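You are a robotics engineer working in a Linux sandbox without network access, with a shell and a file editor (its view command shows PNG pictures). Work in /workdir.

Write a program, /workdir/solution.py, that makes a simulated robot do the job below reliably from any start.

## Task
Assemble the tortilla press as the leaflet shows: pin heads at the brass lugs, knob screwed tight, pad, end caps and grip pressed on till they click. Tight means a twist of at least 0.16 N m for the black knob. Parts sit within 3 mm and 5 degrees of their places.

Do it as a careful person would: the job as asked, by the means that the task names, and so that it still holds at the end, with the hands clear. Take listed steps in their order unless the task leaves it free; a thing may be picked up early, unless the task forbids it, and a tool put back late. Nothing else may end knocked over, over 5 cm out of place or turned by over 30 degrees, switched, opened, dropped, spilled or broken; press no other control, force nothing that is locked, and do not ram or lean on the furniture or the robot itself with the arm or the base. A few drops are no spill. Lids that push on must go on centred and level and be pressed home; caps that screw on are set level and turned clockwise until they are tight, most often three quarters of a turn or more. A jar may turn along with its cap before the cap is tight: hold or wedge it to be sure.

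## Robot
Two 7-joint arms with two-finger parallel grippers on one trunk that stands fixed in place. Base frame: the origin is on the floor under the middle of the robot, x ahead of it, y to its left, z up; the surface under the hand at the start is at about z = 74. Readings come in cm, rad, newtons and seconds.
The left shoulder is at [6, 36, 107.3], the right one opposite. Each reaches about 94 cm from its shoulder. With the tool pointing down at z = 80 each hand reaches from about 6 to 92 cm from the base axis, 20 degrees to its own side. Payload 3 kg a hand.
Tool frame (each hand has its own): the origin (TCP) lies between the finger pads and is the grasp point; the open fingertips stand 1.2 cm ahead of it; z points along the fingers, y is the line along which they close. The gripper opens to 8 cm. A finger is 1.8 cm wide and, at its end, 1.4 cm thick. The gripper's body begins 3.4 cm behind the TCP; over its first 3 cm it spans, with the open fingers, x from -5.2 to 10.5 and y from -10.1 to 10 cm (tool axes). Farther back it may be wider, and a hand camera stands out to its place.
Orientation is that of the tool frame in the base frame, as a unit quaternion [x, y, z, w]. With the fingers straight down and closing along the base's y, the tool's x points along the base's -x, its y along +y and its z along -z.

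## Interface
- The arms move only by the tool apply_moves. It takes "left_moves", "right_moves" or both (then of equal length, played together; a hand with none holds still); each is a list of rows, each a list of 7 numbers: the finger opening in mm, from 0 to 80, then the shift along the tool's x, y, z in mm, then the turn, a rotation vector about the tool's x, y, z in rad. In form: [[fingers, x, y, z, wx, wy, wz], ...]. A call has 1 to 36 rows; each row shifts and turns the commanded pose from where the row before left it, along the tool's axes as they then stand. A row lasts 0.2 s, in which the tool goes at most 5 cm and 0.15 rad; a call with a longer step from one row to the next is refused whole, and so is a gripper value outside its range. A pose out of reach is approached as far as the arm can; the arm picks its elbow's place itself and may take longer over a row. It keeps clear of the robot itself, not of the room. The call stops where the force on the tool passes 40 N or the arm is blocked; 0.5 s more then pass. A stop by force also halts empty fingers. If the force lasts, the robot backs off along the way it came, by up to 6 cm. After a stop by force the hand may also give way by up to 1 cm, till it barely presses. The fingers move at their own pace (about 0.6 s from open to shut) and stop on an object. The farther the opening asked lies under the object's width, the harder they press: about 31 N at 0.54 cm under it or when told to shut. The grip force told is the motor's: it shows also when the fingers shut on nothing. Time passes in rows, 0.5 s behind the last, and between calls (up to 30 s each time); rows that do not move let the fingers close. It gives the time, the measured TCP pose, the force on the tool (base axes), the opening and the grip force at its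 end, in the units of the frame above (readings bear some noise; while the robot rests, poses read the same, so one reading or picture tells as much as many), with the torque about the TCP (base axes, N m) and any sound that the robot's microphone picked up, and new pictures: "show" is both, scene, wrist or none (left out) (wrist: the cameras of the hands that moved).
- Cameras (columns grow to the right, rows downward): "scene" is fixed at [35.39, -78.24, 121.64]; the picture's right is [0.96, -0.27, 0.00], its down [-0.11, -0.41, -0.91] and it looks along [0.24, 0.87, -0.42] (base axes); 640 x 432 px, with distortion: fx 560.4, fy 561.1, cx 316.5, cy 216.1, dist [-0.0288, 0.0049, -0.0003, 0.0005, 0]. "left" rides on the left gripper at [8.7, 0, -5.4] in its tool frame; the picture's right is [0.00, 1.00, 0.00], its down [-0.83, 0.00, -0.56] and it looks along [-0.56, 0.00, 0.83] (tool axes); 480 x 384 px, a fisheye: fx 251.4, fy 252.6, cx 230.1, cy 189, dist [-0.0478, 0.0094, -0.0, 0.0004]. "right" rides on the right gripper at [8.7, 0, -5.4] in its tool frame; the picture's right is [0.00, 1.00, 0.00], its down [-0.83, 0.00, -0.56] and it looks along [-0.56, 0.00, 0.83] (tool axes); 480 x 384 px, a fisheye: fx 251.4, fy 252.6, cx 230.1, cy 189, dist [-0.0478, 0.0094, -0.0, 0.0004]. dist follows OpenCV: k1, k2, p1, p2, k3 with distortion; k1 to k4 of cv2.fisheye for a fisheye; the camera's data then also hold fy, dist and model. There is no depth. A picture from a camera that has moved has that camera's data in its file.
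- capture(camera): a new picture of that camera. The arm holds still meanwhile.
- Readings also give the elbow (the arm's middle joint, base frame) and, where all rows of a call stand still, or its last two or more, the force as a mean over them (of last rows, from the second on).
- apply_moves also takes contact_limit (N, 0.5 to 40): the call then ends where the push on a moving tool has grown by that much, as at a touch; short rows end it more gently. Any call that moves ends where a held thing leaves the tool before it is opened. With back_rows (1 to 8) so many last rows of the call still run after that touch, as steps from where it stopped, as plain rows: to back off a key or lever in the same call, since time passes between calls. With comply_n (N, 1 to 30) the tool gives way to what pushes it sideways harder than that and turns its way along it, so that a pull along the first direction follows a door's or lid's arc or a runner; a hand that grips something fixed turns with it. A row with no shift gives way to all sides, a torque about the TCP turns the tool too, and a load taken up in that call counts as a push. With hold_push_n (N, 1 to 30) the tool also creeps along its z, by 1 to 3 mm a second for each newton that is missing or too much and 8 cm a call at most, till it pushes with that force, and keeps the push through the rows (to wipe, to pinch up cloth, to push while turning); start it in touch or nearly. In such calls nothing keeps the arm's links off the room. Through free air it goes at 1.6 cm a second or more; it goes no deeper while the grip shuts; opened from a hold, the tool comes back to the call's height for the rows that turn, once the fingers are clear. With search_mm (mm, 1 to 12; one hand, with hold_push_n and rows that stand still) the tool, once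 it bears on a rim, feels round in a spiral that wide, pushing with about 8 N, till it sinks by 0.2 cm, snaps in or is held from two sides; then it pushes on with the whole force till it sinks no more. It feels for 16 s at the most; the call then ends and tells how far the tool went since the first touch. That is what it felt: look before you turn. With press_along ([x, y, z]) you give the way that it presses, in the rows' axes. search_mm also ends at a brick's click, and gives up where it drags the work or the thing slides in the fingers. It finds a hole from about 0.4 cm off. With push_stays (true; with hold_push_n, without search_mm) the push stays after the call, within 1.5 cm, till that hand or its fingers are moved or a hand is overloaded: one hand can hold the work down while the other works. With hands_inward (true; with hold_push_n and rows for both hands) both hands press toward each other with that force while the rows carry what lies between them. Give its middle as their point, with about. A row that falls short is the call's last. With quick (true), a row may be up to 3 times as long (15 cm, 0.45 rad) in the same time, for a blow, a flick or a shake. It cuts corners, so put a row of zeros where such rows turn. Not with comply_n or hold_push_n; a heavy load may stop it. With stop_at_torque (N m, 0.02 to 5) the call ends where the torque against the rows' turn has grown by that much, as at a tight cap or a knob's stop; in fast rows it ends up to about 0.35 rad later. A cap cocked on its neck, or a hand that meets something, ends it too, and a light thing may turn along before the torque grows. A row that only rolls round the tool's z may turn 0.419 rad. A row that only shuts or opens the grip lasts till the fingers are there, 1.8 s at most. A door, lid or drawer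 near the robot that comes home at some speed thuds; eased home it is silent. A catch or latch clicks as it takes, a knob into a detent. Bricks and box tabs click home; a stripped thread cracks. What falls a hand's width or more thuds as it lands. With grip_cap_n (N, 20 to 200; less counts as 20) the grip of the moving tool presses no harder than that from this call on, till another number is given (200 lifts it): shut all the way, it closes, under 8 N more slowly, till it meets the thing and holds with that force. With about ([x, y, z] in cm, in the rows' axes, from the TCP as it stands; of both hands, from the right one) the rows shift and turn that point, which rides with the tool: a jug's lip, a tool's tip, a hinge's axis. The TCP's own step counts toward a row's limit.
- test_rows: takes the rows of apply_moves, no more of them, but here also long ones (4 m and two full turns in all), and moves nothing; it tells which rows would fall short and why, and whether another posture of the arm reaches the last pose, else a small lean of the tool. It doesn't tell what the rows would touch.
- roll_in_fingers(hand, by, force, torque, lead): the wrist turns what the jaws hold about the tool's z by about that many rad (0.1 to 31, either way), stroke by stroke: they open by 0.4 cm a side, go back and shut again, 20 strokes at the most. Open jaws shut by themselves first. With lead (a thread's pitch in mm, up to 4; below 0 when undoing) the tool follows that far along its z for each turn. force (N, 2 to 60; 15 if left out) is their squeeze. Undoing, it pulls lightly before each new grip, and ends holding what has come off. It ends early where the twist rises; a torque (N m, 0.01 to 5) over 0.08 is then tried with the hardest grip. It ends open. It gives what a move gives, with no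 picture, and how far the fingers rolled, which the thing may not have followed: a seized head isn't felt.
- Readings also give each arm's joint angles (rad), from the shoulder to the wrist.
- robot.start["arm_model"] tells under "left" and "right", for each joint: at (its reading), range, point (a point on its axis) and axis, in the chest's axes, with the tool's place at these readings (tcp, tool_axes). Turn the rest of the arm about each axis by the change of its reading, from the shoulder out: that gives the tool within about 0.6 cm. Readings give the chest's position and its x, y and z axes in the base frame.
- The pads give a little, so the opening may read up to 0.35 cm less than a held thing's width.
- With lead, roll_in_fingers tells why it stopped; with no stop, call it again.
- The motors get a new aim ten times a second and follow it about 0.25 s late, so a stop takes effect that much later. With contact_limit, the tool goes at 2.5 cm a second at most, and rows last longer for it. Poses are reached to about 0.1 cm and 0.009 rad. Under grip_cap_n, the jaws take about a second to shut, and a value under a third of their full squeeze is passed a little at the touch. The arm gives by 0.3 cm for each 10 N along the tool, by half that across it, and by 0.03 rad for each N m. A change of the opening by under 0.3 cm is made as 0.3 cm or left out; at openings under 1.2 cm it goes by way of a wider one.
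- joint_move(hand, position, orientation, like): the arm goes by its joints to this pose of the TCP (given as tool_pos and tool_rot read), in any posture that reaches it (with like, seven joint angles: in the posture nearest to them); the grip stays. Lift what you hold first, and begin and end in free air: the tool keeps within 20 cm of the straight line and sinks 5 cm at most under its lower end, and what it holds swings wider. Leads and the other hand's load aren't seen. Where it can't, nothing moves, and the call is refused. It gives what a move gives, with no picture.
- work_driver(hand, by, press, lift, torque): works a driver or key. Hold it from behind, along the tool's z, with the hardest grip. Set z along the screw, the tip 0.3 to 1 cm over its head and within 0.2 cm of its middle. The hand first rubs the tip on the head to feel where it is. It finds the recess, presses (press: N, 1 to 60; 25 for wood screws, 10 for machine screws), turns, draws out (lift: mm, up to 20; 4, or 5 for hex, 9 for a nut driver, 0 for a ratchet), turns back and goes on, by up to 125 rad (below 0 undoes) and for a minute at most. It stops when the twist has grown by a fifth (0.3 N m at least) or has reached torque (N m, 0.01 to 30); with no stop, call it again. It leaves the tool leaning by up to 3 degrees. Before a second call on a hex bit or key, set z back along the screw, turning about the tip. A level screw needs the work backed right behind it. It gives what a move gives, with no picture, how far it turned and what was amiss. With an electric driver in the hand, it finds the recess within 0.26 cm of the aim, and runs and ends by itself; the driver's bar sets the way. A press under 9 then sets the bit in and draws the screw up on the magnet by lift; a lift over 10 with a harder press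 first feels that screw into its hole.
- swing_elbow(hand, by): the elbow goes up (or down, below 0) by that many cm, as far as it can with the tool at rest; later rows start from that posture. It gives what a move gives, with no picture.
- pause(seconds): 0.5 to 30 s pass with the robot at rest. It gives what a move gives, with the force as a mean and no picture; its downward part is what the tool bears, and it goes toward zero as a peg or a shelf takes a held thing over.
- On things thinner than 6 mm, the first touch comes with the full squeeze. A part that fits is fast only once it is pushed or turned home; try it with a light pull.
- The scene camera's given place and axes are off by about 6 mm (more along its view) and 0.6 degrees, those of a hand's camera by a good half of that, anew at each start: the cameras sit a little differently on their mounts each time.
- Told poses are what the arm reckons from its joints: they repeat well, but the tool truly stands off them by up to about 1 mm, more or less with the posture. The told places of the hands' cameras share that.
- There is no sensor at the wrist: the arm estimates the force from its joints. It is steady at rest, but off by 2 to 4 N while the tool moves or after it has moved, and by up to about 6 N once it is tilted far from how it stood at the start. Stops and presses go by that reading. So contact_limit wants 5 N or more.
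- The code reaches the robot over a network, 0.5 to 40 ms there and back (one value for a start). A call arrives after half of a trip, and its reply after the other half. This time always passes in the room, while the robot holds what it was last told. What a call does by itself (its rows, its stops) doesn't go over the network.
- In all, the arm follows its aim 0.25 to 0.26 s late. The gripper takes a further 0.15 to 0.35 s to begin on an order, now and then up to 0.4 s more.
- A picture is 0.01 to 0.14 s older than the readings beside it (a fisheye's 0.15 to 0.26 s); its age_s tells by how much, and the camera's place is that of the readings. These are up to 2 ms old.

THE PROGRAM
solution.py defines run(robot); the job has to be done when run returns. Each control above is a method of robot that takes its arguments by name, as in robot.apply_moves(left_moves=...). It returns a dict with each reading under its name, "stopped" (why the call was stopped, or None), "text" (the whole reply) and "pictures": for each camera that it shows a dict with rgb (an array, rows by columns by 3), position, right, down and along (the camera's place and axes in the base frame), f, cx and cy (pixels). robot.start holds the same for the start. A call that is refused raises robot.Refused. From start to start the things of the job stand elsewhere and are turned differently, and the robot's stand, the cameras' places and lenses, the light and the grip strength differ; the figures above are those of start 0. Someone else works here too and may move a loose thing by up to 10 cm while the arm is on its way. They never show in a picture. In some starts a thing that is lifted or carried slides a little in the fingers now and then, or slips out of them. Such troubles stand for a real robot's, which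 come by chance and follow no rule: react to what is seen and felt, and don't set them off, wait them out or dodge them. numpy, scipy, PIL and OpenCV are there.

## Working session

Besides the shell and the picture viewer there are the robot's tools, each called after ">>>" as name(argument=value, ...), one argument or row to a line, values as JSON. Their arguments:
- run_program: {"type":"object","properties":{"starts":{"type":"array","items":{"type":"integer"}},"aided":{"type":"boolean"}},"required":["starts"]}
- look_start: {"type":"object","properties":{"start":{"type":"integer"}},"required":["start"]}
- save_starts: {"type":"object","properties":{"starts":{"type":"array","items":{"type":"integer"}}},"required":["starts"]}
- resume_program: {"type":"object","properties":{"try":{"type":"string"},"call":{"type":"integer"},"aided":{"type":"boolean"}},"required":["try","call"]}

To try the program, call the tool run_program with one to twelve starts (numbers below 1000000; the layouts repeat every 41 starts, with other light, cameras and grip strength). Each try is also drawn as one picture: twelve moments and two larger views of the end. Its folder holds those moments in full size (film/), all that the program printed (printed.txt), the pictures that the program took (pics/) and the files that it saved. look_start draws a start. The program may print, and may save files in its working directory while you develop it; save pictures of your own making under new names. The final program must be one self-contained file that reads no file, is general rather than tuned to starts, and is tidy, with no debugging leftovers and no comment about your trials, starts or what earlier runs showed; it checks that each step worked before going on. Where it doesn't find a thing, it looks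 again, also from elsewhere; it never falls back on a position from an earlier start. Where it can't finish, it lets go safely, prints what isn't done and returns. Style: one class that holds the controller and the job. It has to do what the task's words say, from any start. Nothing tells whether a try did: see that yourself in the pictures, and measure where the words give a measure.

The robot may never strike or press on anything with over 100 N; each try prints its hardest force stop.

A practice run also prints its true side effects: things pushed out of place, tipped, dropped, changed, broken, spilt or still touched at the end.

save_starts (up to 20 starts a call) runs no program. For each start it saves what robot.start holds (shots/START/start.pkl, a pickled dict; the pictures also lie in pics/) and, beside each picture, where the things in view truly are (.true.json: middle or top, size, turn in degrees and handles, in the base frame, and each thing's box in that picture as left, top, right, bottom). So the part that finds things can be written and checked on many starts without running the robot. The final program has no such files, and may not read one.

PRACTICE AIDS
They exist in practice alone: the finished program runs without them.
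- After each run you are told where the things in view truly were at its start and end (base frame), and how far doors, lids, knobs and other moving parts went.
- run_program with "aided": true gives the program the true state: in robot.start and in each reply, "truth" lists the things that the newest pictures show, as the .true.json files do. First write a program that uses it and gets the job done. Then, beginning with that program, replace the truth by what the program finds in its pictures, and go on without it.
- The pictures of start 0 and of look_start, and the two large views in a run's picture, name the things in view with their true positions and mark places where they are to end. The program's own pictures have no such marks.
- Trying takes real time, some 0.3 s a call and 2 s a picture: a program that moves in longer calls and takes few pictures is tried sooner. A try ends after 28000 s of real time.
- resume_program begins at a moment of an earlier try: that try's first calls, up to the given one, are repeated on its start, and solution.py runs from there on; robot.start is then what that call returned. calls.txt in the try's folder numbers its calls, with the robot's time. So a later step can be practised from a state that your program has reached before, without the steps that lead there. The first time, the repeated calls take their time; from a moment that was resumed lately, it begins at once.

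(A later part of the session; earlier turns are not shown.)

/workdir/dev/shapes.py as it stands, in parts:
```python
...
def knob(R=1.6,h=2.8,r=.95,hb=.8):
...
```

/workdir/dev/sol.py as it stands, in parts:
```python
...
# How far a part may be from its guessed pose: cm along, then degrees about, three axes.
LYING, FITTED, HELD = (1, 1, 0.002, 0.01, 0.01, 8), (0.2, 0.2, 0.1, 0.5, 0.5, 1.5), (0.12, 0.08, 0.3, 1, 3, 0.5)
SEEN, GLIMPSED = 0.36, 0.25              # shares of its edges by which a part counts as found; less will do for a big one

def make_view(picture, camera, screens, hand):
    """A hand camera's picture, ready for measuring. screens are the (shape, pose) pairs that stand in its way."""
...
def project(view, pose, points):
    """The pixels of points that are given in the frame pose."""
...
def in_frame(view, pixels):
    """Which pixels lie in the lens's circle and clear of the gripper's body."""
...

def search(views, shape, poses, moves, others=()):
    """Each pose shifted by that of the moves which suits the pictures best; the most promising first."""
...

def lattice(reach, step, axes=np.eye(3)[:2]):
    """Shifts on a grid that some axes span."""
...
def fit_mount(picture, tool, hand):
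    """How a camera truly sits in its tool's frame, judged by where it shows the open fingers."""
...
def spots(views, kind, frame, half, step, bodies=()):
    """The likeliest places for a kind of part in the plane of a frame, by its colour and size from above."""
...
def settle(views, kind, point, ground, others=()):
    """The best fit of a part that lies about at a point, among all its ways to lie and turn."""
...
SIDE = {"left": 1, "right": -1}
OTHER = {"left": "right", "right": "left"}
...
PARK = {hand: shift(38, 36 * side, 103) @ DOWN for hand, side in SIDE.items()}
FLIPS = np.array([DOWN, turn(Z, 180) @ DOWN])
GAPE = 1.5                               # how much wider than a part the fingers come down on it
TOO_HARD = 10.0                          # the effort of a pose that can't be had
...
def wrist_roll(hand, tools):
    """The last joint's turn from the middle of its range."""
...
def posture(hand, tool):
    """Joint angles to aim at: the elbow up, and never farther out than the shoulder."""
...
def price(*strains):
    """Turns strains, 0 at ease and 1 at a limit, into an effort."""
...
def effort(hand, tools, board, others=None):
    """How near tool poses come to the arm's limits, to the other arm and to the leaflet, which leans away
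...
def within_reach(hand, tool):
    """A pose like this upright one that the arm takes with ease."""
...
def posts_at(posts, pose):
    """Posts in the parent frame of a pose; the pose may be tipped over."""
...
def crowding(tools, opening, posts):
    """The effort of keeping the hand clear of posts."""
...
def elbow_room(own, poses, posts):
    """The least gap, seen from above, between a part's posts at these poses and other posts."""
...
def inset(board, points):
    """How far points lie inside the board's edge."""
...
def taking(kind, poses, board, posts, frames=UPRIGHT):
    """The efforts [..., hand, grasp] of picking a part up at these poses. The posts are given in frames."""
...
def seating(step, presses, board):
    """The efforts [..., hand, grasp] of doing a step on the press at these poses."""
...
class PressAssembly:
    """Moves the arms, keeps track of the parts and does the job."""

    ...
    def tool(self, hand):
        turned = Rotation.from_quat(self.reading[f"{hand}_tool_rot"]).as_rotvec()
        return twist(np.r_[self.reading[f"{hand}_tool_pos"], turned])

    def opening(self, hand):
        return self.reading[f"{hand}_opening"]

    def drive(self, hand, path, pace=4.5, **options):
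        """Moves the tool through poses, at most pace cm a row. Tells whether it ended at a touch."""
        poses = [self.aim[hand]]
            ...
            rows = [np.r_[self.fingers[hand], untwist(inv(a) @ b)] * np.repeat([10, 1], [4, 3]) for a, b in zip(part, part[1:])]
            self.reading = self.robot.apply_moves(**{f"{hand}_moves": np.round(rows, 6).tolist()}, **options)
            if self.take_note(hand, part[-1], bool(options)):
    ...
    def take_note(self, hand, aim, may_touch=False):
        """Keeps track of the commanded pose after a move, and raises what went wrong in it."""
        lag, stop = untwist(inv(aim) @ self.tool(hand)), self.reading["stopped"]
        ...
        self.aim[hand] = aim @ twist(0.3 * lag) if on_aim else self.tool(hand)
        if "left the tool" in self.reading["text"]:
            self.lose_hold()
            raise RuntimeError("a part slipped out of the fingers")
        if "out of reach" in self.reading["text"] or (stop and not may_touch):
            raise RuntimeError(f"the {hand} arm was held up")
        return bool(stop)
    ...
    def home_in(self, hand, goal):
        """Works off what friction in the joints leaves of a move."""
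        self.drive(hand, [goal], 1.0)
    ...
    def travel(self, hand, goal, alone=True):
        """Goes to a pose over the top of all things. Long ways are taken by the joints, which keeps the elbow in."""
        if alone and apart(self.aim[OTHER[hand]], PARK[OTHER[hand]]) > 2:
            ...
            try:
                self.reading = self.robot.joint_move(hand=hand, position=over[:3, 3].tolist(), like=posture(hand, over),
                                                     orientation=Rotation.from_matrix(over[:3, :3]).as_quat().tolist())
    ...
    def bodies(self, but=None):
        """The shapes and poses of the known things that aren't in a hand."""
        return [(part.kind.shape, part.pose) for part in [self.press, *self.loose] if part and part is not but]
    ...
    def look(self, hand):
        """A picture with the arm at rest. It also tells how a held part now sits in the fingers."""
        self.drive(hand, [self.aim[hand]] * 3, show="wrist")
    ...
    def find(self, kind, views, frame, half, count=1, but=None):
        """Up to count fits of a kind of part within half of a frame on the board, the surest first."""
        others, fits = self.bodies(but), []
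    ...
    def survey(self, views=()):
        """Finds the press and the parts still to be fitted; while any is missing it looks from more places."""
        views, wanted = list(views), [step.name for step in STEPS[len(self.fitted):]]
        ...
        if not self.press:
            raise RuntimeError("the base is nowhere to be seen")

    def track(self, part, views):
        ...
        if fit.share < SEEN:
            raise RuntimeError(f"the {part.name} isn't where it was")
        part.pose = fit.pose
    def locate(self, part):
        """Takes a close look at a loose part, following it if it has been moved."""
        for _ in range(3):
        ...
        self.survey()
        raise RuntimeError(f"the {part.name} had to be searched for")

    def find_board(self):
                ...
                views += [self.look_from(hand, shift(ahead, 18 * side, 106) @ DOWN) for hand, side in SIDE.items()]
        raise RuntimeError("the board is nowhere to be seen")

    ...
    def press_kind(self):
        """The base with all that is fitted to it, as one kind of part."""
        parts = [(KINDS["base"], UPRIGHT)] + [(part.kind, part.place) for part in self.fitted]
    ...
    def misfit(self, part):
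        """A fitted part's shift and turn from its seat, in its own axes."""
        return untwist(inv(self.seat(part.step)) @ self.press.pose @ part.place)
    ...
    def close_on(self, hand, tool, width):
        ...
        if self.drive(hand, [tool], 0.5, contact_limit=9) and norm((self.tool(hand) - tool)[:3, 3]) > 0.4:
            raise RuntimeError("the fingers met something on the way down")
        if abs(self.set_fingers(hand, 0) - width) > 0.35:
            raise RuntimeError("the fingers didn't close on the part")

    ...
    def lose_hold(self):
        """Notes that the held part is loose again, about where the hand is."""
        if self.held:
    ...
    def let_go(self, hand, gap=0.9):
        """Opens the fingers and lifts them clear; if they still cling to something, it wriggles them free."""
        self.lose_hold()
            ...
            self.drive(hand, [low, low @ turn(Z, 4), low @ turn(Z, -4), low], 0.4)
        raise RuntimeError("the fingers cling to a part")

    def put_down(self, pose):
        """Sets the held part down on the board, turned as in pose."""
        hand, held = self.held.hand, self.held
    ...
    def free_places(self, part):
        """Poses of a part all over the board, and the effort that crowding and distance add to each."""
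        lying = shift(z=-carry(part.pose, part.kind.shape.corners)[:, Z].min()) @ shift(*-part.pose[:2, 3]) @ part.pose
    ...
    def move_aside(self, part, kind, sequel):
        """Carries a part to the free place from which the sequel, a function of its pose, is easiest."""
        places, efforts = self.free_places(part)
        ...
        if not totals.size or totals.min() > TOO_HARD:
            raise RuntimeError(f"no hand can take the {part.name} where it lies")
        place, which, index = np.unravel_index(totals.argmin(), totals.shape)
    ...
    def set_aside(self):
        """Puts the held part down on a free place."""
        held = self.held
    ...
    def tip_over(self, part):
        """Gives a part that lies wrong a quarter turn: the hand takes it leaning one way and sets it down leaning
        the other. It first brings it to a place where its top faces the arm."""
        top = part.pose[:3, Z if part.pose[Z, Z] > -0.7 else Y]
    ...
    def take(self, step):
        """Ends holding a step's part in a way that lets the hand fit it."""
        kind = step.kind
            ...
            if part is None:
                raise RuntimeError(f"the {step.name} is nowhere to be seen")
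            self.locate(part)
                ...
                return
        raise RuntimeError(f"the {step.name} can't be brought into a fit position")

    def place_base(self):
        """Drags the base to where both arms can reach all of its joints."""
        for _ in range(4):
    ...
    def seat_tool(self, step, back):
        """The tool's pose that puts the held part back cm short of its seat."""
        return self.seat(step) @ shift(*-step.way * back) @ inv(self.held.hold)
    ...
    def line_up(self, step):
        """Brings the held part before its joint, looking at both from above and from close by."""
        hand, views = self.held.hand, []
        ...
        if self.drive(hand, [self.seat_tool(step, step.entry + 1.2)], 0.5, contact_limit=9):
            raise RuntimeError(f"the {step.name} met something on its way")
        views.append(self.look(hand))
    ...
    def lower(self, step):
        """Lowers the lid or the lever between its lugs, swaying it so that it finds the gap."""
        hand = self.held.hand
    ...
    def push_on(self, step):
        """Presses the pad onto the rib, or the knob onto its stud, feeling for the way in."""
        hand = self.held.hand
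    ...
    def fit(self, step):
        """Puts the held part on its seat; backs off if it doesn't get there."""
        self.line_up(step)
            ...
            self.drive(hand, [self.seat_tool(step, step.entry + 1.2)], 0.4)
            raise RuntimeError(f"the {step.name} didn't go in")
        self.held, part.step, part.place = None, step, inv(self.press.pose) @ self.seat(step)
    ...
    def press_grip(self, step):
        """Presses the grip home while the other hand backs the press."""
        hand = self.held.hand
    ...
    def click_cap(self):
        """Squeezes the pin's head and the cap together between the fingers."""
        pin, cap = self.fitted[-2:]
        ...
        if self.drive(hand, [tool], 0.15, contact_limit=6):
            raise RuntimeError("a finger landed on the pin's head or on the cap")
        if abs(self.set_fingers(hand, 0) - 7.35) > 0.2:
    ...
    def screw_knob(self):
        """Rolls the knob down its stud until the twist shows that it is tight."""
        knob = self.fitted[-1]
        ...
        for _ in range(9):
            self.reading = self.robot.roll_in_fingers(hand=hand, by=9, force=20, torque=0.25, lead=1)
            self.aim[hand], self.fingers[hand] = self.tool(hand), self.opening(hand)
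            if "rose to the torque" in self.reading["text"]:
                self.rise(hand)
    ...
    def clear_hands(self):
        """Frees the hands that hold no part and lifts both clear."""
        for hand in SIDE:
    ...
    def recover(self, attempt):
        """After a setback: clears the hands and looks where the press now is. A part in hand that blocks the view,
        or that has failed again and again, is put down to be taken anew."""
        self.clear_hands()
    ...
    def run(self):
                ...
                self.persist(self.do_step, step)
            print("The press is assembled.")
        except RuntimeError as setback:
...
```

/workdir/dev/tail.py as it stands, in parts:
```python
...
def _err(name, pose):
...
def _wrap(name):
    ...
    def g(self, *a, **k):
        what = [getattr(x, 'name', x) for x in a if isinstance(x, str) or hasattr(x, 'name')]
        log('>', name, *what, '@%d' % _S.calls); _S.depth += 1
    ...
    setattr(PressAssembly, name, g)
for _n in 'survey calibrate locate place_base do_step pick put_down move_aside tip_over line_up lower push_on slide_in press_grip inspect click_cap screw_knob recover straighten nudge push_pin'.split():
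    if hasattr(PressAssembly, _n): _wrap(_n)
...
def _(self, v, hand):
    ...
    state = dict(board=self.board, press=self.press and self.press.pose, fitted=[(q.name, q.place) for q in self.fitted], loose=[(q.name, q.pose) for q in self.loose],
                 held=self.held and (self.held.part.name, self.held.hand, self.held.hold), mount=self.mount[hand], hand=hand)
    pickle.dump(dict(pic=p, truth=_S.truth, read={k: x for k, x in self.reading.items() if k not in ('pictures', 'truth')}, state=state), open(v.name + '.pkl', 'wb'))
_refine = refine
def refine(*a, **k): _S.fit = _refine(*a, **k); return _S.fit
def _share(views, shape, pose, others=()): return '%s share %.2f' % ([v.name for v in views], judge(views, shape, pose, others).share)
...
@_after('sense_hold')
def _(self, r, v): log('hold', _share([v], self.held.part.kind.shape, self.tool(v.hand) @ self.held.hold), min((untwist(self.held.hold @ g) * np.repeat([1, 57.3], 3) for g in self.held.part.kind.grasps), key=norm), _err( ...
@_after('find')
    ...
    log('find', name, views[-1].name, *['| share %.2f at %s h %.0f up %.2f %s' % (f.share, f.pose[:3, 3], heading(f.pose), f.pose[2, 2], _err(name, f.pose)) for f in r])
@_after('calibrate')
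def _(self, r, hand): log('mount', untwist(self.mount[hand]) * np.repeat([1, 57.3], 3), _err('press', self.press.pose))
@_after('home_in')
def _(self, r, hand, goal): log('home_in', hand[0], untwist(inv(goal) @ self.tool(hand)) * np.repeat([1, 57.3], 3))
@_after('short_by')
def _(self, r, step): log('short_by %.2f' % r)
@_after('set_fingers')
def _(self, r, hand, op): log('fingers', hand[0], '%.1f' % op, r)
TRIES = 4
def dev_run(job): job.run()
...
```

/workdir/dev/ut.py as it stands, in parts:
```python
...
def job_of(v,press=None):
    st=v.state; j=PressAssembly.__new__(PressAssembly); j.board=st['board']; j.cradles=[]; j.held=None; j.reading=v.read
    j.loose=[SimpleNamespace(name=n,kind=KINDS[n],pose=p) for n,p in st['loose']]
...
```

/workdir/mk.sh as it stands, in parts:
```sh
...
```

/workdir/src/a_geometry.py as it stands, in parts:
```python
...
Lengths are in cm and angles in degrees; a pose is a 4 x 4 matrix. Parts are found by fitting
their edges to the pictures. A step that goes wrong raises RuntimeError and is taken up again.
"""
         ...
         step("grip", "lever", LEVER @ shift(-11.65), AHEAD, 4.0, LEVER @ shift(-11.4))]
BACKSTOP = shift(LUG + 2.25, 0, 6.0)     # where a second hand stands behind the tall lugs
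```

```bash
cd /workdir; cp src/d_job.py dev/d_job_old.txt; python3 - <<'E'
p='src/b_seeing.py'; s=open(p).read()
old=s[s.index("LYING, FITTED, HELD"):s.index("SEEN, GLIMPSED")]
new='''LYING, STANDING = (1, 1, 0.002, 0.01, 0.01, 8), (0.4, 0.4, 0.002, 0.01, 0.01, 0.6)
FITTED, HELD = (0.2, 0.2, 0.05, 0.3, 0.3, 1.5), (0.03, 0.05, 0.3, 1, 3, 0.5)
'''
s=s.replace(old,new)
s=s.replace('''def search(views''','''def refit(views, shape, pose, rivals, spread, pivot=None, others=()):
    """The fit near a pose, unless one near a rival pose is clearly better."""
    same, *moved = (refine(views, shape, start, spread, pivot, others) for start in (pose, *rivals))
    best = max(moved, key=lambda fit: fit.share)
    return best if best.share > max(1.2 * same.share, GLIMPSED) else same


def search(views''')
open(p,'w').write(s)
E
cat > src/d_job.py <<'E'


# ---------------------------------------------------------------- the robot at work

TRIES = 8                                # how often a step is begun before the job is given up
SQUEEZED = 7.35                          # the fingers' opening over a pin's head and its clicked cap


class PressAssembly:
    """Moves the arms, keeps track of the parts and does the job."""

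    def __init__(self, robot):
        self.robot, self.reading = robot, robot.start
        self.aim = {hand: self.tool(hand) for hand in SIDE}
        self.fingers = dict.fromkeys(SIDE, 8.0)
        self.mount = {hand: fit_mount(self.reading["pictures"][hand], self.tool(hand), hand) for hand in SIDE}
        self.board = self.press = self.held = None
        self.loose, self.fitted, self.cradles = [], [], []
        self.clicks = 0

    # ------------------------------------------------------------ moving

    def tool(self, hand):
        turned = Rotation.from_quat(self.reading[f"{hand}_tool_rot"]).as_rotvec()
        return twist(np.r_[self.reading[f"{hand}_tool_pos"], turned])

    def opening(self, hand):
        return self.reading[f"{hand}_opening"]

    def holds(self, hand):
        return self.held is not None and self.held.hand == hand

    def command(self, control, **arguments):
        try:
            self.reading = getattr(self.robot, control)(**arguments)
        except self.robot.Refused as refusal:
            raise RuntimeError("the robot refused a move") from refusal
        self.clicks += "snap" in self.reading["text"]

    def take_note(self, hand, aim, may_touch=False):
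        """Keeps track of the commanded pose after a move, and raises what went wrong in it."""
        lag, stop = untwist(inv(aim) @ self.tool(hand)), self.reading["stopped"]
        on_aim = not stop and norm(lag[:3]) < 0.15 and norm(lag[3:]) < 0.01
        self.aim[hand] = aim @ twist(0.3 * lag) if on_aim else self.tool(hand)
        if "left the tool" in self.reading["text"]:
            self.lose_hold()
            raise RuntimeError("a part slipped out of the fingers")
        if "out of reach" in self.reading["text"] or (stop and not may_touch):
            raise RuntimeError(f"the {hand} arm was held up")
        return bool(stop)

    def drive(self, hand, path, pace=4.5, **options):
        """Moves the tool through poses, at most pace cm a row. Tells whether it ended at a touch."""
        poses = [self.aim[hand]]
        for goal in path:
            start, way = poses[-1], untwist(inv(poses[-1]) @ goal)
            count = int(max(norm(way[:3]) / pace, norm(way[3:]) / 0.12)) + 1
            poses += [start @ twist(way * (k + 1) / count) for k in range(count)]
        for first in range(0, len(poses) - 1, 36):
            leg = poses[first:first + 37]
            rows = [np.r_[self.fingers[hand], untwist(inv(a) @ b)] for a, b in zip(leg, leg[1:])]
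            rows = np.round(rows * np.repeat([10, 1], [4, 3]), 6).tolist()
            self.command("apply_moves", **{f"{hand}_moves": rows}, **options)
            if self.take_note(hand, leg[-1], may_touch=bool(options)):
                return True
        return False

    def set_fingers(self, hand, opening):
        self.fingers[hand] = min(opening, 8.0)
        self.drive(hand, [self.aim[hand]] * 2)
        return self.opening(hand)

    def home_in(self, hand, goal):
        """Works off what friction in the joints leaves of a move."""
        self.drive(hand, [goal], 1.0)
        for _ in range(4):
            if norm((self.tool(hand) - goal)[:3, 3]) > 0.07:
                self.aim[hand] = self.tool(hand)
                self.drive(hand, [goal])

    def travel(self, hand, goal, alone=True):
        """Goes to a pose over the top of all things. Long ways are taken by the joints, which keeps the elbow in."""
        if alone and apart(self.aim[OTHER[hand]], PARK[OTHER[hand]]) > 2:
            self.travel(OTHER[hand], PARK[OTHER[hand]], alone=False)
        start = self.aim[hand]
        load = carry(self.held.hold, self.held.part.kind.shape.corners) if self.holds(hand) else np.array([(0, 0, 1.5)])
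        far = apart(start, goal) > 12 or norm(untwist(inv(start) @ goal)[3:]) > 0.5
        height = BOARD + 9.6 + 2 * far + max(-(load @ pose[Z, :3]).min() for pose in (start, goal))
        up, over = (shift(z=max(height - pose[Z, 3], 0)) @ pose for pose in (start, goal))
        if far:
            self.drive(hand, [up], 3.0)
            self.command("joint_move", hand=hand, position=over[:3, 3].tolist(), like=posture(hand, over),
                         orientation=Rotation.from_matrix(over[:3, :3]).as_quat().tolist())
            self.take_note(hand, over)
        self.drive(hand, [goal] if far else [up, over, goal], 3.0)

    def rise(self, hand):
        self.drive(hand, [shift(z=4) @ self.aim[hand]], 1.2)

    def easiest(self, tools, opening):
        """The hand, and the index among these tool poses, that is the least trouble."""
        efforts = np.array([effort(hand, tools, self.board) for hand in SIDE]) + crowding(tools, opening, self.posts())
        which, index = np.unravel_index(efforts.argmin(), efforts.shape)
        return list(SIDE)[which], index

    # ------------------------------------------------------------ looking

    def bodies(self, but=None):
        """The shapes and poses of the known things that aren't in a hand."""
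        return [(part.kind.shape, part.pose) for part in [self.press, *self.loose] if part and part is not but]

    def posts(self, but=None):
        parts = [part for part in [self.press, *self.loose] if part is not but]
        return np.vstack([np.zeros((0, 4)), *(posts_at(part.kind.posts, part.pose) for part in parts), *self.cradles])

    def view(self, hand):
        picture, tool = self.reading["pictures"][hand], self.tool(hand)
        if self.opening(hand) > 7.95 and self.mount[hand].share < 0.75:
            self.mount[hand] = max(self.mount[hand], fit_mount(picture, tool, hand), key=lambda fit: fit.share)
        return make_view(picture, tool @ self.mount[hand].pose, [(finger_shape(self.opening(hand)), tool)], hand)

    def look(self, hand):
        """A picture with the arm at rest. It also tells how a held part now sits in the fingers."""
        self.drive(hand, [self.aim[hand]] * 3, show="wrist")
        view = self.view(hand)
        if self.holds(hand):
            self.sense_hold(view)
            view.screens.append((self.held.part.kind.shape, self.tool(hand) @ self.held.hold))
        return view

    def sense_hold(self, view):
        """A held part may sink between the fingers, or tilt."""
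        tool, shape, others = self.tool(view.hand), self.held.part.kind.shape, self.bodies()
        tilted = [tool @ turn(Y, pitch) @ self.held.hold for pitch in range(-12, 13, 2)]
        slid = search([view], shape, tilted, lattice(1.2, 0.06, tool[:3, [Z]].T), others)
        fit = refit([view], shape, tool @ self.held.hold, slid[:2], HELD, tool, others)
        if fit.share > SEEN:
            self.held.hold = inv(tool) @ fit.pose

    def look_from(self, hand, tool):
        if not self.holds(hand):
            self.fingers[hand] = 8.0
        self.travel(hand, within_reach(hand, tool))
        return self.look(hand)

    def look_around(self, pose, height):
        """Two pictures of a place from a height over the board, along and against its x axis."""
        hand = self.held.hand if self.held else "left" if pose[Y, 3] > 0 else "right"
        over = shift(z=BOARD + height - pose[Z, 3]) @ level(pose)
        tools = sorted(over @ FLIPS, key=lambda tool: abs(wrist_roll(hand, tool) - wrist_roll(hand, self.aim[hand])))
        return [self.look_from(hand, tool) for tool in tools]

    def find(self, kind, views, frame, half, count=1, but=None):
        """Up to count fits of a kind of part within half of a frame on the board, the surest first."""
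        others, fits, small = self.bodies(but), [], kind.shape.radius < 8
        frame = shift(z=BOARD - frame[Z, 3] + min(carry(kind.rests[0], kind.shape.centre)[Z], 2.4)) @ frame
        likely = [(strength, point) for strength, point in spots(views, kind, frame, half, 0.25 if small else 0.45, others)
                  if inset(self.board, point) > min(kind.shape.radius - 10, 0)
                  and carry(inv(self.board), point)[X] < BOARD_HALF[X] + 1]
        for strength, point in likely[:count + 2]:
            showing = sorted((view for view in views if in_frame(view, project(view, UPRIGHT, point))),
                             key=lambda view: norm(view.camera[:3, 3] - point))
            if strength > 0.4 and showing:
                nearest = [view for view in showing if view.hand == showing[0].hand][:2]
                fit = settle(nearest, kind, point, BOARD if inset(self.board, point) > 0 else TABLE, others)
                if fit.share > (SEEN if small else GLIMPSED):
                    fits.append((fit.share * min(strength, 1.3), fit))
        return [fit for _, fit in sorted(fits, key=lambda pair: -pair[0])[:count]]

    def find_board(self):
        """Finds the board in the first pictures, or else from other places."""
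        kind, views = KINDS["board"], [self.view(hand) for hand in SIDE]
        for ahead in (42, 58, None):
            likely = spots(views, kind, shift(60, 0, BOARD), (40, 70), 1.0)[:2]
            fit = max((settle(views, kind, point, BOARD) for _, point in likely), key=lambda fit: fit.evidence)
            if fit.share > GLIMPSED:
                self.board = shift(*fit.pose[:2, 3], BOARD) @ turn(Z, (heading(fit.pose) + 90) % 180 - 90)
                return views
            if ahead:
                views += [self.look_from(hand, shift(ahead, 18 * side, 106) @ DOWN) for hand, side in SIDE.items()]
        raise RuntimeError("the board is nowhere to be seen")

    def survey(self, views=()):
        """Finds the press and the parts still to be fitted; while any is missing it looks from more places."""
        views, wanted = list(views), [step.name for step in STEPS[len(self.fitted) + bool(self.held):]]
        kinds = {"press": self.press_kind(), **{name: kind for name, kind in KINDS.items() if name in wanted}}
        for ahead, yaw in ((-10, 0), (2, 0), (-4, 80), (-4, -80)):
            views += [self.look_from(hand, self.board @ shift(ahead, aside, 19) @ turn(Z, yaw) @ DOWN)
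                      for hand, aside in (("left", 3), ("left", 29), ("right", -22))]
            self.press, self.loose = None, []
            for name in sorted(kinds, key=lambda name: -np.prod(kinds[name].outline)):
                for fit in self.find(kinds[name], views, self.board, BOARD_HALF + 8, max(wanted.count(name), 1)):
                    part = SimpleNamespace(name=name, kind=kinds[name], pose=fit.pose)
                    self.press, self.loose = (part, self.loose) if name == "press" else (self.press, [*self.loose, part])
            if self.press and len(self.loose) == len(wanted):
                break
        if not self.press:
            raise RuntimeError("the base is nowhere to be seen")

    def hunt(self, part, views):
        """The likeliest pose of a part that may have been pushed a little."""
        centre = shift(*part.pose[:3, 3])
        turned = [centre @ turn(Z, yaw) @ inv(centre) @ part.pose for yaw in (0, -2, 2, -4, 4)]
        return search(views, part.kind.shape, turned, lattice(1.2, 0.2), self.bodies(part))[0]

    def track(self, part, views):
        """Refits a loose part that is about where it was."""
        fit = refit(views, part.kind.shape, part.pose, [self.hunt(part, views)], LYING, others=self.bodies(part))
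        if fit.share < SEEN:
            raise RuntimeError(f"the {part.name} isn't where it was")
        part.pose = fit.pose

    def locate(self, part):
        """Takes a close look at a loose part, following it if it has been moved."""
        for _ in range(3):
            middle = shift(*carry(part.pose, part.kind.shape.centre) - part.pose[:3, 3]) @ part.pose
            views = self.look_around(middle, 10 + part.kind.shape.radius / 2)
            fits = self.find(part.kind, views, level(middle), (14, 14), but=part)
            if not fits:
                break
            part.pose = fits[0].pose
            if norm(carry(part.pose, part.kind.shape.centre)[:2] - middle[:2, 3]) < 2.5:
                return
        self.survey()
        raise RuntimeError(f"the {part.name} had to be searched for")

    # ------------------------------------------------------------ the press so far

    def press_kind(self):
        """The base with all that is fitted to it, as one kind of part."""
        parts = [(KINDS["base"], UPRIGHT)] + [(part.kind, part.place) for part in self.fitted]
        solids = [carry(place, solid) for of, place in parts for solid in of.shape.solids]
        posts = np.vstack([posts_at(of.posts, place) for of, place in parts])
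        return kind(make_shape(solids, KINDS["base"].shape.rings), RED if self.fitted else STEEL, (16, 16), posts,
                    [(0, 0, 0)])

    def seat(self, step):
        """Where a step's part belongs in the base's frame, given how its host now lies."""
        host = next((part for part in self.fitted if part.name == step.host), None)
        return host.place @ inv(host.step.seat) @ step.seat if host else step.seat

    def misfit(self, part):
        """A fitted part's shift and turn from its seat, in its own axes."""
        return untwist(inv(self.seat(part.step)) @ part.place)

    def track_press(self, views):
        """Refits the base by its lugs, and then the lid and the lever, which have some play."""
        press = self.press
        others = [(DISC, press.pose)] + [(part.kind.shape, press.pose @ part.place) for part in self.fitted]
        fit = refit(views, LUGS, press.pose, [self.hunt(press, views)], STANDING, others=others)
        if fit.share < SEEN:
            raise RuntimeError("the press isn't where it was")
        press.pose = fit.pose
        for part in self.fitted:
            if part.name in PLAY:
                self.measure(part, views)

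    def measure(self, part, views):
        """Refits a fitted part, which may have swung about its hinge or stand off its seat. Tells whether it shows."""
        pose, shape, hinge = self.press.pose @ part.place, part.kind.shape, self.press.pose @ part.step.joint
        others = [(KINDS["base"].shape, self.press.pose)] + [
            (other.kind.shape, self.press.pose @ other.place) for other in self.fitted if other is not part]
        if part.name in PLAY:
            swung = [hinge @ turn(Z, yaw) @ inv(hinge) @ pose for yaw in np.arange(-4, 4.1, 0.5)]
            rivals = search(views, shape, swung, lattice(0.6, 0.15, pose[:3, [X]].T), others)
        else:
            rivals = search(views, shape, [pose], lattice(1.5, 0.08, [pose[:3, :3] @ part.step.way]), others)
        spread = np.array(FITTED) if part.name in PLAY else np.r_[0.05 + 0.2 * np.abs(part.step.way), 1, 1, 1]
        fit = refit(views, shape, pose, rivals[:1], spread, hinge if part.name in PLAY else pose, others)
        if fit.share > SEEN:
            moved = inv(self.press.pose) @ fit.pose @ inv(part.place)
            for other in self.fitted:
                if other is part or other.step.host == part.name:
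                    other.place = moved @ other.place
            self.press.kind = self.press_kind()
        return fit.share > SEEN

    def inspect(self, part):
        """Looks at the press from both sides and refits it. Tells whether a fitted part shows on it."""
        views = self.look_around(self.press.pose @ shift(part.step.joint[X, 3] / 2) @ turn(Z, 90), 16)
        self.track_press(views)
        return self.measure(part, views)

    # ------------------------------------------------------------ handling

    def close_on(self, hand, tool, width):
        """Comes down from over a grasp and shuts the fingers on something so wide."""
        self.home_in(hand, tool @ shift(z=-3))
        if self.drive(hand, [tool], 0.4, contact_limit=9) and norm((self.tool(hand) - tool)[:3, 3]) > 0.4:
            raise RuntimeError("the fingers met something on the way down")
        if abs(self.set_fingers(hand, 0) - width) > 0.35:
            raise RuntimeError("the fingers didn't close on the part")

    def grasp(self, hand, part, grasp, width):
        """Takes hold of a part after a last look at it. Gives its pose in the tool's frame."""
        self.fingers[hand] = min(width + GAPE, 8.0)
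        self.travel(hand, part.pose @ grasp @ shift(z=-7.5))
        self.track(part, [self.look(hand)])
        self.close_on(hand, part.pose @ grasp, width)
        slack = untwist(inv(self.tool(hand)) @ part.pose @ grasp) * [1, 0, 1, 0, 1, 0]
        return twist(slack) @ inv(grasp)

    def pick(self, hand, part, kind, index):
        hold = self.grasp(hand, part, kind.grasps[index], kind.width)
        self.held = SimpleNamespace(part=part, hand=hand, hold=hold)
        self.loose = [other for other in self.loose if other is not part]
        self.rise(hand)

    def lose_hold(self):
        """Notes that the held part is loose again, about where the hand is."""
        if self.held:
            self.held.part.pose = self.tool(self.held.hand) @ self.held.hold
            self.loose.insert(0, self.held.part)
            self.held = None

    def let_go(self, hand, gap=0.9):
        """Opens the fingers and lifts them clear; if they still cling to something, it wriggles them free."""
        if self.holds(hand):
            self.lose_hold()
        low = self.aim[hand]
        for _ in range(3):
            self.set_fingers(hand, self.opening(hand) + gap)
            if not self.drive(hand, [shift(z=3.5) @ low], 0.4, contact_limit=7):
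                return
            self.drive(hand, [low, low @ turn(Z, 4), low @ turn(Z, -4), low], 0.4)
        raise RuntimeError("the fingers cling to a part")

    def put_down(self, pose):
        """Sets the held part down on the board, turned as in pose."""
        hand, held = self.held.hand, self.held
        pose = shift(z=BOARD - carry(pose, held.part.kind.shape.corners)[:, Z].min()) @ pose
        self.travel(hand, shift(z=3) @ pose @ inv(held.hold))
        self.look(hand)
        self.drive(hand, [shift(z=-0.3) @ pose @ inv(held.hold)], 0.2, contact_limit=6)
        self.let_go(hand)

    def free_places(self, part):
        """Poses of a part all over the board, and the effort that crowding and distance add to each."""
        lying = shift(*-part.pose[:2, 3], -carry(part.pose, part.kind.shape.corners)[:, Z].min()) @ part.pose
        frames = np.array([self.board @ shift(u, v) for u in range(-14, 13, 2) for v in range(-34, 35, 2)])
        frames = (frames[:, None] @ np.array([turn(Z, yaw) for yaw in range(0, 360, 20)])).reshape(-1, 4, 4)
        own = posts_at(part.kind.posts, lying)
        room = elbow_room(own, frames, self.posts(part))
        edge = (inset(self.board, carry(frames, own[:, :3] * [1, 1, 0])) - own[:, 2]).min(-1)
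        efforts = price((4 - room) / 2.5, (4 - edge) / 3.5) + norm(frames[:, :2, 3] - part.pose[:2, 3], axis=1) / 100
        return (frames @ lying)[efforts < TOO_HARD], efforts[efforts < TOO_HARD]

    def move_aside(self, part, kind, sequel):
        """Carries a part to the free place from which the sequel, a function of its pose, is easiest."""
        places, efforts = self.free_places(part)
        carrying = sum(taking(kind, poses, self.board, self.posts(part)) for poses in (part.pose, places))
        totals = carrying + (efforts + sequel(places))[:, None, None]
        if not totals.size or totals.min() > TOO_HARD:
            raise RuntimeError(f"no hand can take the {part.name} where it lies")
        place, which, index = np.unravel_index(totals.argmin(), totals.shape)
        self.pick(list(SIDE)[which], part, kind, index)
        self.put_down(places[place])

    def set_aside(self):
        """Puts the held part down on a free place."""
        held = self.held
        held.part.pose = level(self.tool(held.hand) @ held.hold)
        places, efforts = self.free_places(held.part)
        tools = places @ inv(held.hold)
        efforts += effort(held.hand, tools, self.board) + crowding(tools, 5.0, self.posts())
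        self.put_down(places[efforts.argmin()])

    def tip_over(self, part):
        """Gives a part that lies wrong a quarter turn: the hand takes it leaning one way and sets it down leaning
        the other. It first brings it to a place where its top faces the arm."""
        top = part.pose[:3, Z if part.pose[Z, Z] > -0.7 else Y]
        frame = shift(*carry(part.pose, part.kind.shape.centre)) @ turn(Z, np.degrees(np.arctan2(top[Y], top[X])))
        corners = carry(inv(frame) @ part.pose, part.kind.shape.corners)
        hub = inv(part.pose) @ frame @ shift(0.3, 0, max(corners[:, Z].min() + 1.7, corners[:, Z].max() - 1.6))
        leans = hub @ np.array([turn(Y, 45), turn(Y, -27)]) @ DOWN
        upright, leaning = (SimpleNamespace(grasps=grasps, width=np.ptp(corners[:, Y])) for grasps in (hub @ FLIPS, leans))

        def tipping(poses):
            facing = [np.abs(wrist_roll(hand, poses @ hub @ DOWN) + 115 * side) for hand, side in SIDE.items()]
            return taking(leaning, poses, self.board, self.posts(part)).sum(-1) + price(np.stack(facing, -1) / 35)
        if inset(self.board, frame[:3, 3]) < 3 or tipping(part.pose).min() > 3:
            self.move_aside(part, upright, lambda poses: tipping(poses).min(-1))
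        else:
            self.pick(list(SIDE)[tipping(part.pose).argmin()], part, leaning, 0)
            self.put_down(part.pose @ leans[1] @ inv(leans[0]))

    def take(self, step):
        """Ends holding a step's part in a way that lets the hand fit it."""
        kind = step.kind
        for _ in range(7):
            if all(part.name != step.name for part in self.loose):
                self.survey()
            part = next((part for part in self.loose if part.name == step.name), None)
            if part is None:
                raise RuntimeError(f"the {step.name} is nowhere to be seen")
            self.locate(part)
            seat = seating(step, self.press.pose, self.board)

            def direct(poses):
                return pairing(kind, taking(kind, poses, self.board, self.posts(part)), seat)
            if part.pose[Z, Z] < 0.9:
                self.tip_over(part)
            elif direct(part.pose).min() > TOO_HARD:
                self.move_aside(part, kind, lambda poses: direct(poses).min((-1, -2)))
            else:
                which, index = np.unravel_index(direct(part.pose).argmin(), seat.shape)
                self.pick(list(SIDE)[which], part, kind, index)
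                if kind.even:
                    self.held.hold = self.held.hold @ kind.grasps[index] @ inv(kind.grasps[seat[which].argmin()])
                return
        raise RuntimeError(f"the {step.name} can't be brought into a fit position")

    def place_base(self):
        """Drags the base to where both arms can reach all of its joints."""
        for _ in range(4):
            plan = plan_drag(self.press.pose, self.board, self.loose, self.posts(self.press))
            if plan is None:
                return
            hand, grasp, poses = plan
            before = self.press.pose
            self.grasp(hand, self.press, grasp, 2 * LUG_SIDE)
            poses = [self.press.pose @ inv(before) @ pose for pose in poses]
            lifts = [0.9 if inset(self.board, carry(pose, (-grasp[X, 3], 0, 0))) > 0 else 0.25 for pose in poses]
            path = [shift(z=lift) @ pose @ grasp for lift, pose in zip(lifts, poses)]
            snagged = self.drive(hand, path, 0.8, contact_limit=25)
            self.drive(hand, [shift(z=-lifts[-1]) @ self.aim[hand]], 0.2, contact_limit=20)
            self.press.pose = level(self.tool(hand) @ inv(grasp))
            self.press.pose[Z, 3] = BOARD
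            self.let_go(hand, 2.0)
            self.locate(self.press)
            if snagged:
                self.survey()

    # ------------------------------------------------------------ fitting

    def seat_tool(self, step, back):
        """The tool's pose that puts the held part back cm short of its seat."""
        return self.press.pose @ self.seat(step) @ shift(*-step.way * back) @ inv(self.held.hold)

    def short_by(self, step):
        part = self.tool(self.held.hand) @ self.held.hold
        return -(inv(self.press.pose @ self.seat(step)) @ part)[:3, 3] @ step.way

    def line_up(self, step):
        """Brings the held part before its joint, looking at both from above and from close by."""
        hand = self.held.hand
        if step.name == "lid":
            tool = self.seat_tool(step, 7)
        else:
            joint = carry(self.press.pose, step.joint[:3, 3])
            over = shift(*joint[:2], max(joint[Z] + 8, BOARD + 12.5)) @ turn(Z, heading(self.seat_tool(step, 0) @ DOWN))
            sides = [within_reach(hand, over @ shift(y=aside) @ DOWN) for aside in (-5, 5)]
            tool = min(sides, key=lambda tool: apart(tool, self.press.pose) - 2 * apart(tool, over))
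        views = [self.look_from(hand, tool)]
        self.track_press(views)
        self.travel(hand, shift(z=3.5) @ self.seat_tool(step, step.entry + 1.2))
        if self.drive(hand, [self.seat_tool(step, step.entry + 1.2)], 0.5, contact_limit=9):
            raise RuntimeError(f"the {step.name} met something on its way")
        self.track_press([*views, self.look(hand)])
        self.home_in(hand, self.seat_tool(step, step.entry + 0.3))

    def lower(self, step):
        """Lowers the lid or the lever between its lugs, swaying it so that it finds the gap."""
        hand, backs = self.held.hand, np.linspace(step.entry + 0.2, step.entry - 0.6, 33)
        path = [self.seat_tool(step, back) @ shift(y=0.2 * np.sin(k * np.pi / 4)) for k, back in enumerate(backs)]
        self.drive(hand, path)
        self.drive(hand, [self.seat_tool(step, -0.5)], 0.12, contact_limit=7)

    def push_on(self, step):
        """Presses the pad onto the rib, or the knob onto its stud, feeling for the way in."""
        hand = self.held.hand
        self.drive(hand, [self.aim[hand]] * 3, hold_push_n=28 if step.name == "pad" else 8, search_mm=3)

    def slide_in(self, step):
        """Pushes a pin, a cap or the grip along its axis in stages, till it meets something."""
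        hand = self.held.hand
        for back in [*np.arange(step.entry - 1.0, 0.8, -1.5), -0.1]:
            if self.drive(hand, [self.seat_tool(step, back)], 0.12, contact_limit=6):
                return

    def fit(self, step):
        """Puts the held part on its seat; backs off if it doesn't get there."""
        self.line_up(step)
        hand, part, clicks = self.held.hand, self.held.part, self.clicks
        (self.lower if step.name in PLAY else self.push_on if step.way[Z] else self.slide_in)(step)
        if step.name == "grip" and self.short_by(step) < step.entry - 1:
            self.press_grip(step)
        if self.clicks == clicks and self.short_by(step) > 0.4:
            self.drive(hand, [self.seat_tool(step, step.entry + 1.2)], 0.4)
            raise RuntimeError(f"the {step.name} didn't go in")
        self.held, part.step, part.place, part.fast = None, step, self.seat(step), self.clicks > clicks
        self.fitted.append(part)
        self.press.kind = self.press_kind()
        self.let_go(hand)

    def press_grip(self, step):
        """Presses the grip home while the other hand backs the press."""
        hand = self.held.hand
        helper, stops = OTHER[hand], self.press.pose @ BACKSTOP @ FLIPS
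        stop = stops[effort(helper, stops, self.board, self.tool(hand)).argmin()]
        clear = shift(*self.press.pose[:3, X] * 0.7) @ stop
        self.fingers[helper] = 1.5
        self.travel(helper, shift(z=4) @ clear, alone=False)
        self.drive(helper, [clear, stop], 0.3, contact_limit=7)
        self.drive(hand, [self.seat_tool(step, -1.5)], 0.06, contact_limit=30)
        self.drive(helper, [clear, shift(z=5) @ clear], 1.0)

    def reach_for(self, part, grasps, opening):
        """Brings the best hand over a fitted part and refits that. Gives the hand and its grasp."""
        hand, index = self.easiest(self.press.pose @ part.place @ grasps, opening)
        self.fingers[hand] = opening
        self.travel(hand, self.press.pose @ part.place @ grasps[index] @ shift(z=-7.5))
        views = [self.look(hand)]
        self.track_press(views)
        for seen in self.fitted[-2:] if part.name == "cap" else [part]:
            self.measure(seen, views)
        return hand, grasps[index]

    def set_right(self, part, grasps):
        """Pinches a fitted part where it belongs, which centres it, and slides it along its length to its seat."""
        hand, grasp = self.reach_for(part, grasps, part.kind.width + 2.4)
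        seat, along = self.press.pose @ part.step.seat, self.misfit(part)[X]
        self.close_on(hand, seat @ shift(along) @ grasp, part.kind.width)
        self.drive(hand, [seat @ grasp], 0.1, contact_limit=9)
        part.place = part.step.seat
        self.let_go(hand)

    def straighten(self):
        """Swings the lid and the lever back onto the base's centre line."""
        for part in self.fitted:
            for _ in range(4 if part.name in PLAY else 0):
                handle = PLAY[part.name]
                if norm((carry(part.place, handle) - carry(part.step.seat, handle))[:2] * [0.7, 1]) < 0.13:
                    break
                before = part.place
                self.set_right(part, shift(*handle) @ FLIPS)
                for other in self.fitted:
                    if other.step.host == part.name:
                        other.place = part.place @ inv(before) @ other.place
                self.inspect(part)

    def click_cap(self, cap):
        """Squeezes the pin's head and the cap together between the fingers."""
        pin, clicks = self.fitted[-2], self.clicks
        hand, grasp = self.reach_for(cap, inv(cap.step.seat) @ cap.step.joint @ shift(0, 0.6, 0.2) @ FLIPS, 8.0)
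        middle = (carry(pin.place, (-1.1, 0, 0))[Y] + carry(cap.place, (-0.9, 0, 0))[Y]) / 2
        tool = self.press.pose @ shift(y=middle - 0.6) @ cap.step.seat @ grasp
        self.home_in(hand, tool @ shift(z=-2.3))
        if self.drive(hand, [tool], 0.15, contact_limit=6):
            raise RuntimeError("a finger landed on the pin's head or on the cap")
        squeezed = self.set_fingers(hand, 0)
        cap.fast = self.clicks > clicks or abs(squeezed - SQUEEZED) < 0.12
        self.let_go(hand)

    def screw_knob(self, knob):
        """Rolls the knob down its stud until the twist shows that it is tight."""
        hand, grasp = self.reach_for(knob, knob.kind.grasps, knob.kind.width + GAPE)
        tool = self.press.pose @ knob.place @ grasp
        self.close_on(hand, tool, knob.kind.width)
        for _ in range(9):
            self.command("roll_in_fingers", hand=hand, by=9, force=20, torque=0.25, lead=1)
            self.aim[hand], self.fingers[hand] = self.tool(hand), self.opening(hand)
            knob.fast = "rose to the torque" in self.reading["text"]
            if knob.fast:
                break
            self.drive(hand, [shift(z=(self.tool(hand) - tool)[Z, 3]) @ tool])
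        self.rise(hand)

    def secure(self, part):
        """Checks the part that was fitted last, and makes it fast."""
        if not self.inspect(part):
            part.pose = self.press.pose @ self.fitted.pop().place
            self.loose.insert(0, part)
            self.press.kind = self.press_kind()
            raise RuntimeError(f"the {part.name} isn't on its seat")
        if part.name == "pin" and self.misfit(part)[X] < -0.25:
            self.set_right(part, part.kind.grasps)
        if part.name in ("cap", "knob") and not part.fast:
            (self.click_cap if part.name == "cap" else self.screw_knob)(part)
            self.inspect(part)
        if part.name in ("cap", "knob", "pad", "grip") and not part.fast:
            raise RuntimeError(f"the {part.name} isn't fast")
        self.straighten()

    def do_step(self, index):
        if len(self.fitted) <= index:
            if not self.held:
                self.take(STEPS[index])
            self.fit(STEPS[index])
        self.secure(self.fitted[index])

    # ------------------------------------------------------------ the job

    def clear_hands(self):
        """Frees the hands that hold no part and lifts both clear."""
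        for hand in SIDE:
            if self.fingers[hand] == 0 and (not self.holds(hand) or self.opening(hand) < 0.8):
                self.let_go(hand)
            if self.aim[hand][Z, 3] < BOARD + 10:
                self.rise(hand)

    def recover(self, attempt):
        """After a setback: clears the hands and looks where the press now is. A part in hand that blocks the view,
        or that has failed again and again, is put down to be taken anew."""
        self.clear_hands()
        if self.held and (self.held.part.name == "lid" or attempt % 3 == 0):
            self.set_aside()
        if self.press:
            self.locate(self.press)

    def persist(self, action, *arguments):
        for attempt in range(TRIES):
            try:
                if attempt:
                    self.recover(attempt)
                return action(*arguments)
            except RuntimeError:
                if attempt == TRIES - 1:
                    raise

    def withdraw(self):
        """Puts down what is held and takes both hands away."""
        self.clear_hands()
        if self.held:
            self.set_aside()
        for hand in SIDE:
            self.travel(hand, PARK[hand], alone=False)

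    def run(self):
        done = 0
        try:
            self.persist(self.survey, self.find_board())
            self.cradles = [posts_at(CRADLE, part.pose) for part in self.loose if part.name == "pin"]
            self.persist(self.place_base)
            for done in range(len(STEPS)):
                self.persist(self.do_step, done)
            print("The press is assembled.")
        except RuntimeError as setback:
            print(f"Stopped, as {setback}. Not done: {', '.join(step.name for step in STEPS[done:])}.")
        for _ in range(3):
            try:
                return self.withdraw()
            except RuntimeError as setback:
                print(f"The hands aren't clear yet, as {setback}.")


def run(robot):
    PressAssembly(robot).run()
E
python3 - <<'E'
p='/workdir/src/a_geometry.py'; s=open(p).read()
s=s.replace("BACKSTOP = shift(","PLAY = {\"lid\": (4, 0, 2.7), \"lever\": (-6, 0, 0.4)}      # the parts that can swing a little, and where to pinch them\nBACKSTOP = shift(")
open(p,'w').write(s)
p='/workdir/dev/tail.py'; s=open(p).read()
s=s.replace("mount=self.mount[hand], hand","mount=self.mount[hand].pose, hand")
s=s.replace("straighten nudge push_pin","set_right withdraw").replace("survey calibrate ","survey ")
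i=s.index("@_after('calibrate')"); j=s.index("@_after('home_in')"); s=s[:i]+'''@_after('track_press')
def _(self, r, views): log('press', [v.name for v in views], 'share %.2f' % _S.lugs.share, 'at', self.press.pose[:2, 3], '%.1f' % heading(self.press.pose), _err('press', self.press.pose))
'''+s[j:]
s=s.replace('''_refine = refine
def refine(*a, **k): _S.fit = _refine(*a, **k); return _S.fit''','''_refit = refit
def refit(*a, **k):
    _S.fit = _refit(*a, **k)
    if a[1] is LUGS: _S.lugs = _S.fit
    return _S.fit''')
s=s.replace("log('hold', _share([v], self.held.part.kind.shape, self.tool(v.hand) @ self.held.hold),","log('hold', v.name, 'share %.2f' % _S.fit.share,")
s=s.replace("what = [getattr(x, 'name', x) for x in a if isinstance(x, str) or hasattr(x, 'name')]","what = [getattr(x, 'name', x) for x in a if isinstance(x, str) or hasattr(x, 'name')] if name != 'do_step' else [a[0], STEPS[a[0]].name]")
s=s.replace("def _(self, r, hand, goal): log('home_in', hand[0], untwist(inv(goal) @ self.tool(hand)) * np.repeat([1, 57.3], 3))","def _(self, r, hand, goal):\n    u = untwist(inv(goal) @ self.tool(hand)) * np.repeat([1, 57.3], 3)\n    if norm(u[:3]) > .07 or norm(u[3:]) > .5: log('home_in', hand[0], u)")
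s=s.replace("TRIES = 4","TRIES = 5")
open(p,'w').write(s)
p='/workdir/dev/ut.py'; s=open(p).read()
s=s.replace("j.cradles=[];","j.cradles=[]; j.clicks=0;")
open(p,'w').write(s)
E
./mk.sh dev; python3 -c "import ast;ast.parse(open('solution.py').read())"; cat > /tmp/r14.py <<'E'
from ut import *
import sol
rng=np.random.default_rng(0)
_r=sol.refit
def rf(*a,**k):
    f=_r(*a,**k); sh.append(f.share); return f
sol.refit=rf
for run,sets in (('025_start3',[(20,),(20,21),(22,23),(27,),(27,28),(32,33),(37,),(37,38),(40,41),(42,),(46,47),(48,49),(53,54),(55,56),(57,58)]),('024_start38',[(20,21),(32,),(32,33),(88,89),(93,94),(97,98),(104,105)])):
  for ns in sets:
    vs=V(run,*ns)
    for v in vs:
        st=v.state
        if st['held']:
            v.screens.append((KINDS[st['held'][0]].shape,v.tool@st['held'][2]))
    t=things(vs[-1].truth,'base')[0]; P=true_pose('base',t); out=[]
    for k in range(3):
        j=job_of(vs[-1],P@twist([*rng.normal(0,(0,.1,.5)[k],2),0,0,0,rng.normal(0,(0,.005,.04)[k])])); sh=[]
        for q in j.fitted: q.place=q.step.seat
        j.press.kind=j.press_kind(); t0=time.time()
        try: j.track_press(vs)
        except RuntimeError as e: out.append('FAIL %.2f'%sh[0]); continue
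        u=untwist(inv(P)@j.press.pose)*DEG
        out.append('%.2f [%5.2f %5.2f %5.2f]'%(sh[0],*u[[0,1,5]])+(' lid %.2f [%5.2f %5.2f %4.1f]'%(sh[1],*(j.misfit(j.fitted[0])*DEG)[[0,1,5]]) if j.fitted else ''))
    if len(j.fitted)>1: j.measure(j.fitted[-1],vs); out.append('%s %.2f %s'%(j.fitted[-1].name,sh[-1],j.misfit(j.fitted[-1])[:3]))
    print(run[9:],ns,' | '.join(out))
E
./py /tmp/r14.py
```

```text
3 (20,) 0.62 [ 0.04  0.08 -0.04] | 0.62 [ 0.04  0.06  0.07] | 0.61 [ 0.08  0.40 -1.63]
3 (20, 21) 0.62 [ 0.03  0.07 -0.06] | 0.61 [ 0.02  0.13 -0.36] | 0.61 [ 0.02  0.16 -0.58]
3 (22, 23) 0.59 [ 0.08  0.17 -0.06] | 0.59 [ 0.09  0.15  0.06] | 0.59 [ 0.08  0.12  0.19]
3 (27,) FAIL 0.31 | FAIL 0.29 | FAIL 0.00
3 (27, 28) 0.54 [-0.02 -0.10  0.19] lid 0.45 [-0.16 -0.11 -0.3] | 0.54 [-0.01 -0.09  0.31] lid 0.45 [-0.16 -0.12 -0.4] | 0.53 [-0.08 -0.10  0.40] lid 0.45 [-0.14 -0.13 -0.4]
3 (32, 33) 0.58 [ 0.01 -0.03 -0.24] lid 0.59 [-0.20 -0.05  0.0] | 0.58 [ 0.01 -0.03 -0.24] lid 0.59 [-0.20 -0.06  0.0] | 0.54 [ 0.01 -0.03 -0.27] lid 0.59 [-0.20 -0.05  0.1]
3 (37,) 0.57 [-0.15 -0.05 -0.40] lid 0.60 [-0.11 -0.05 -0.0] | 0.56 [-0.14 -0.06 -0.43] lid 0.60 [-0.12 -0.04  0.0] | 0.59 [-0.18 -0.05 -0.41] lid 0.60 [-0.09 -0.05  0.0]
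3 (37, 38) 0.63 [-0.03 -0.01 -0.18] lid 0.57 [-0.18 -0.07 -0.0] | 0.62 [-0.02 -0.00 -0.15] lid 0.57 [-0.19 -0.07 -0.1] | 0.63 [-0.07 -0.01 -0.26] lid 0.57 [-0.14 -0.06  0.0]
3 (40, 41) 0.60 [-0.01  0.00 -0.28] lid 0.61 [-0.11 -0.04 -0.2] | 0.60 [-0.01 -0.00 -0.23] lid 0.62 [-0.11 -0.04 -0.2] | 0.57 [-0.01  0.01 -0.28] lid 0.61 [-0.11 -0.05 -0.2]
3 (42,) 0.63 [-0.19 -0.01 -0.47] lid 0.59 [-0.10 -0.04  0.1] | 0.64 [-0.20 -0.01 -0.45] lid 0.59 [-0.09 -0.05  0.0] | 0.58 [-0.22 -0.02 -0.48] lid 0.59 [-0.08 -0.04  0.1]
3 (46, 47) 0.68 [-0.01  0.03 -0.27] lid 0.53 [-0.14 -0.04 -0.1] | 0.69 [-0.01  0.03 -0.25] lid 0.54 [-0.14 -0.04 -0.1] | 0.67 [-0.02  0.03 -0.36] lid 0.54 [-0.14 -0.05 -0.0]Traceback (most recent call last):
  File "/tmp/r14.py", line 10, in <module>
    vs=V(run,*ns)
  File "/workdir/dev/ut.py", line 26, in V
    return [load('%s/v%03d'%(d,n),mount) for n in ns]
            ~~~~^^^^^^^^^^^^^^^^^^^^^^^^
  File "/workdir/dev/ut.py", line 18, in load
    x=raw(path); st=x.get('state'); h=st['hand']; d=path.rsplit('/',1)[0]; mount=st['mount']
  File "/workdir/dev/ut.py", line 14, in raw
    x=pickle.load(open(path if path.endswith('.pkl') else path+'.pkl','rb'))
                  ~~~~^^^^^^^^^^^^^^^^^^^^^^^^^^^^^^^^^^^^^^^^^^^^^^^^^^^^^
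FileNotFoundError: [Errno 2] No such file or directory: '/workdir/runs/025_start38/v048.pkl'
```

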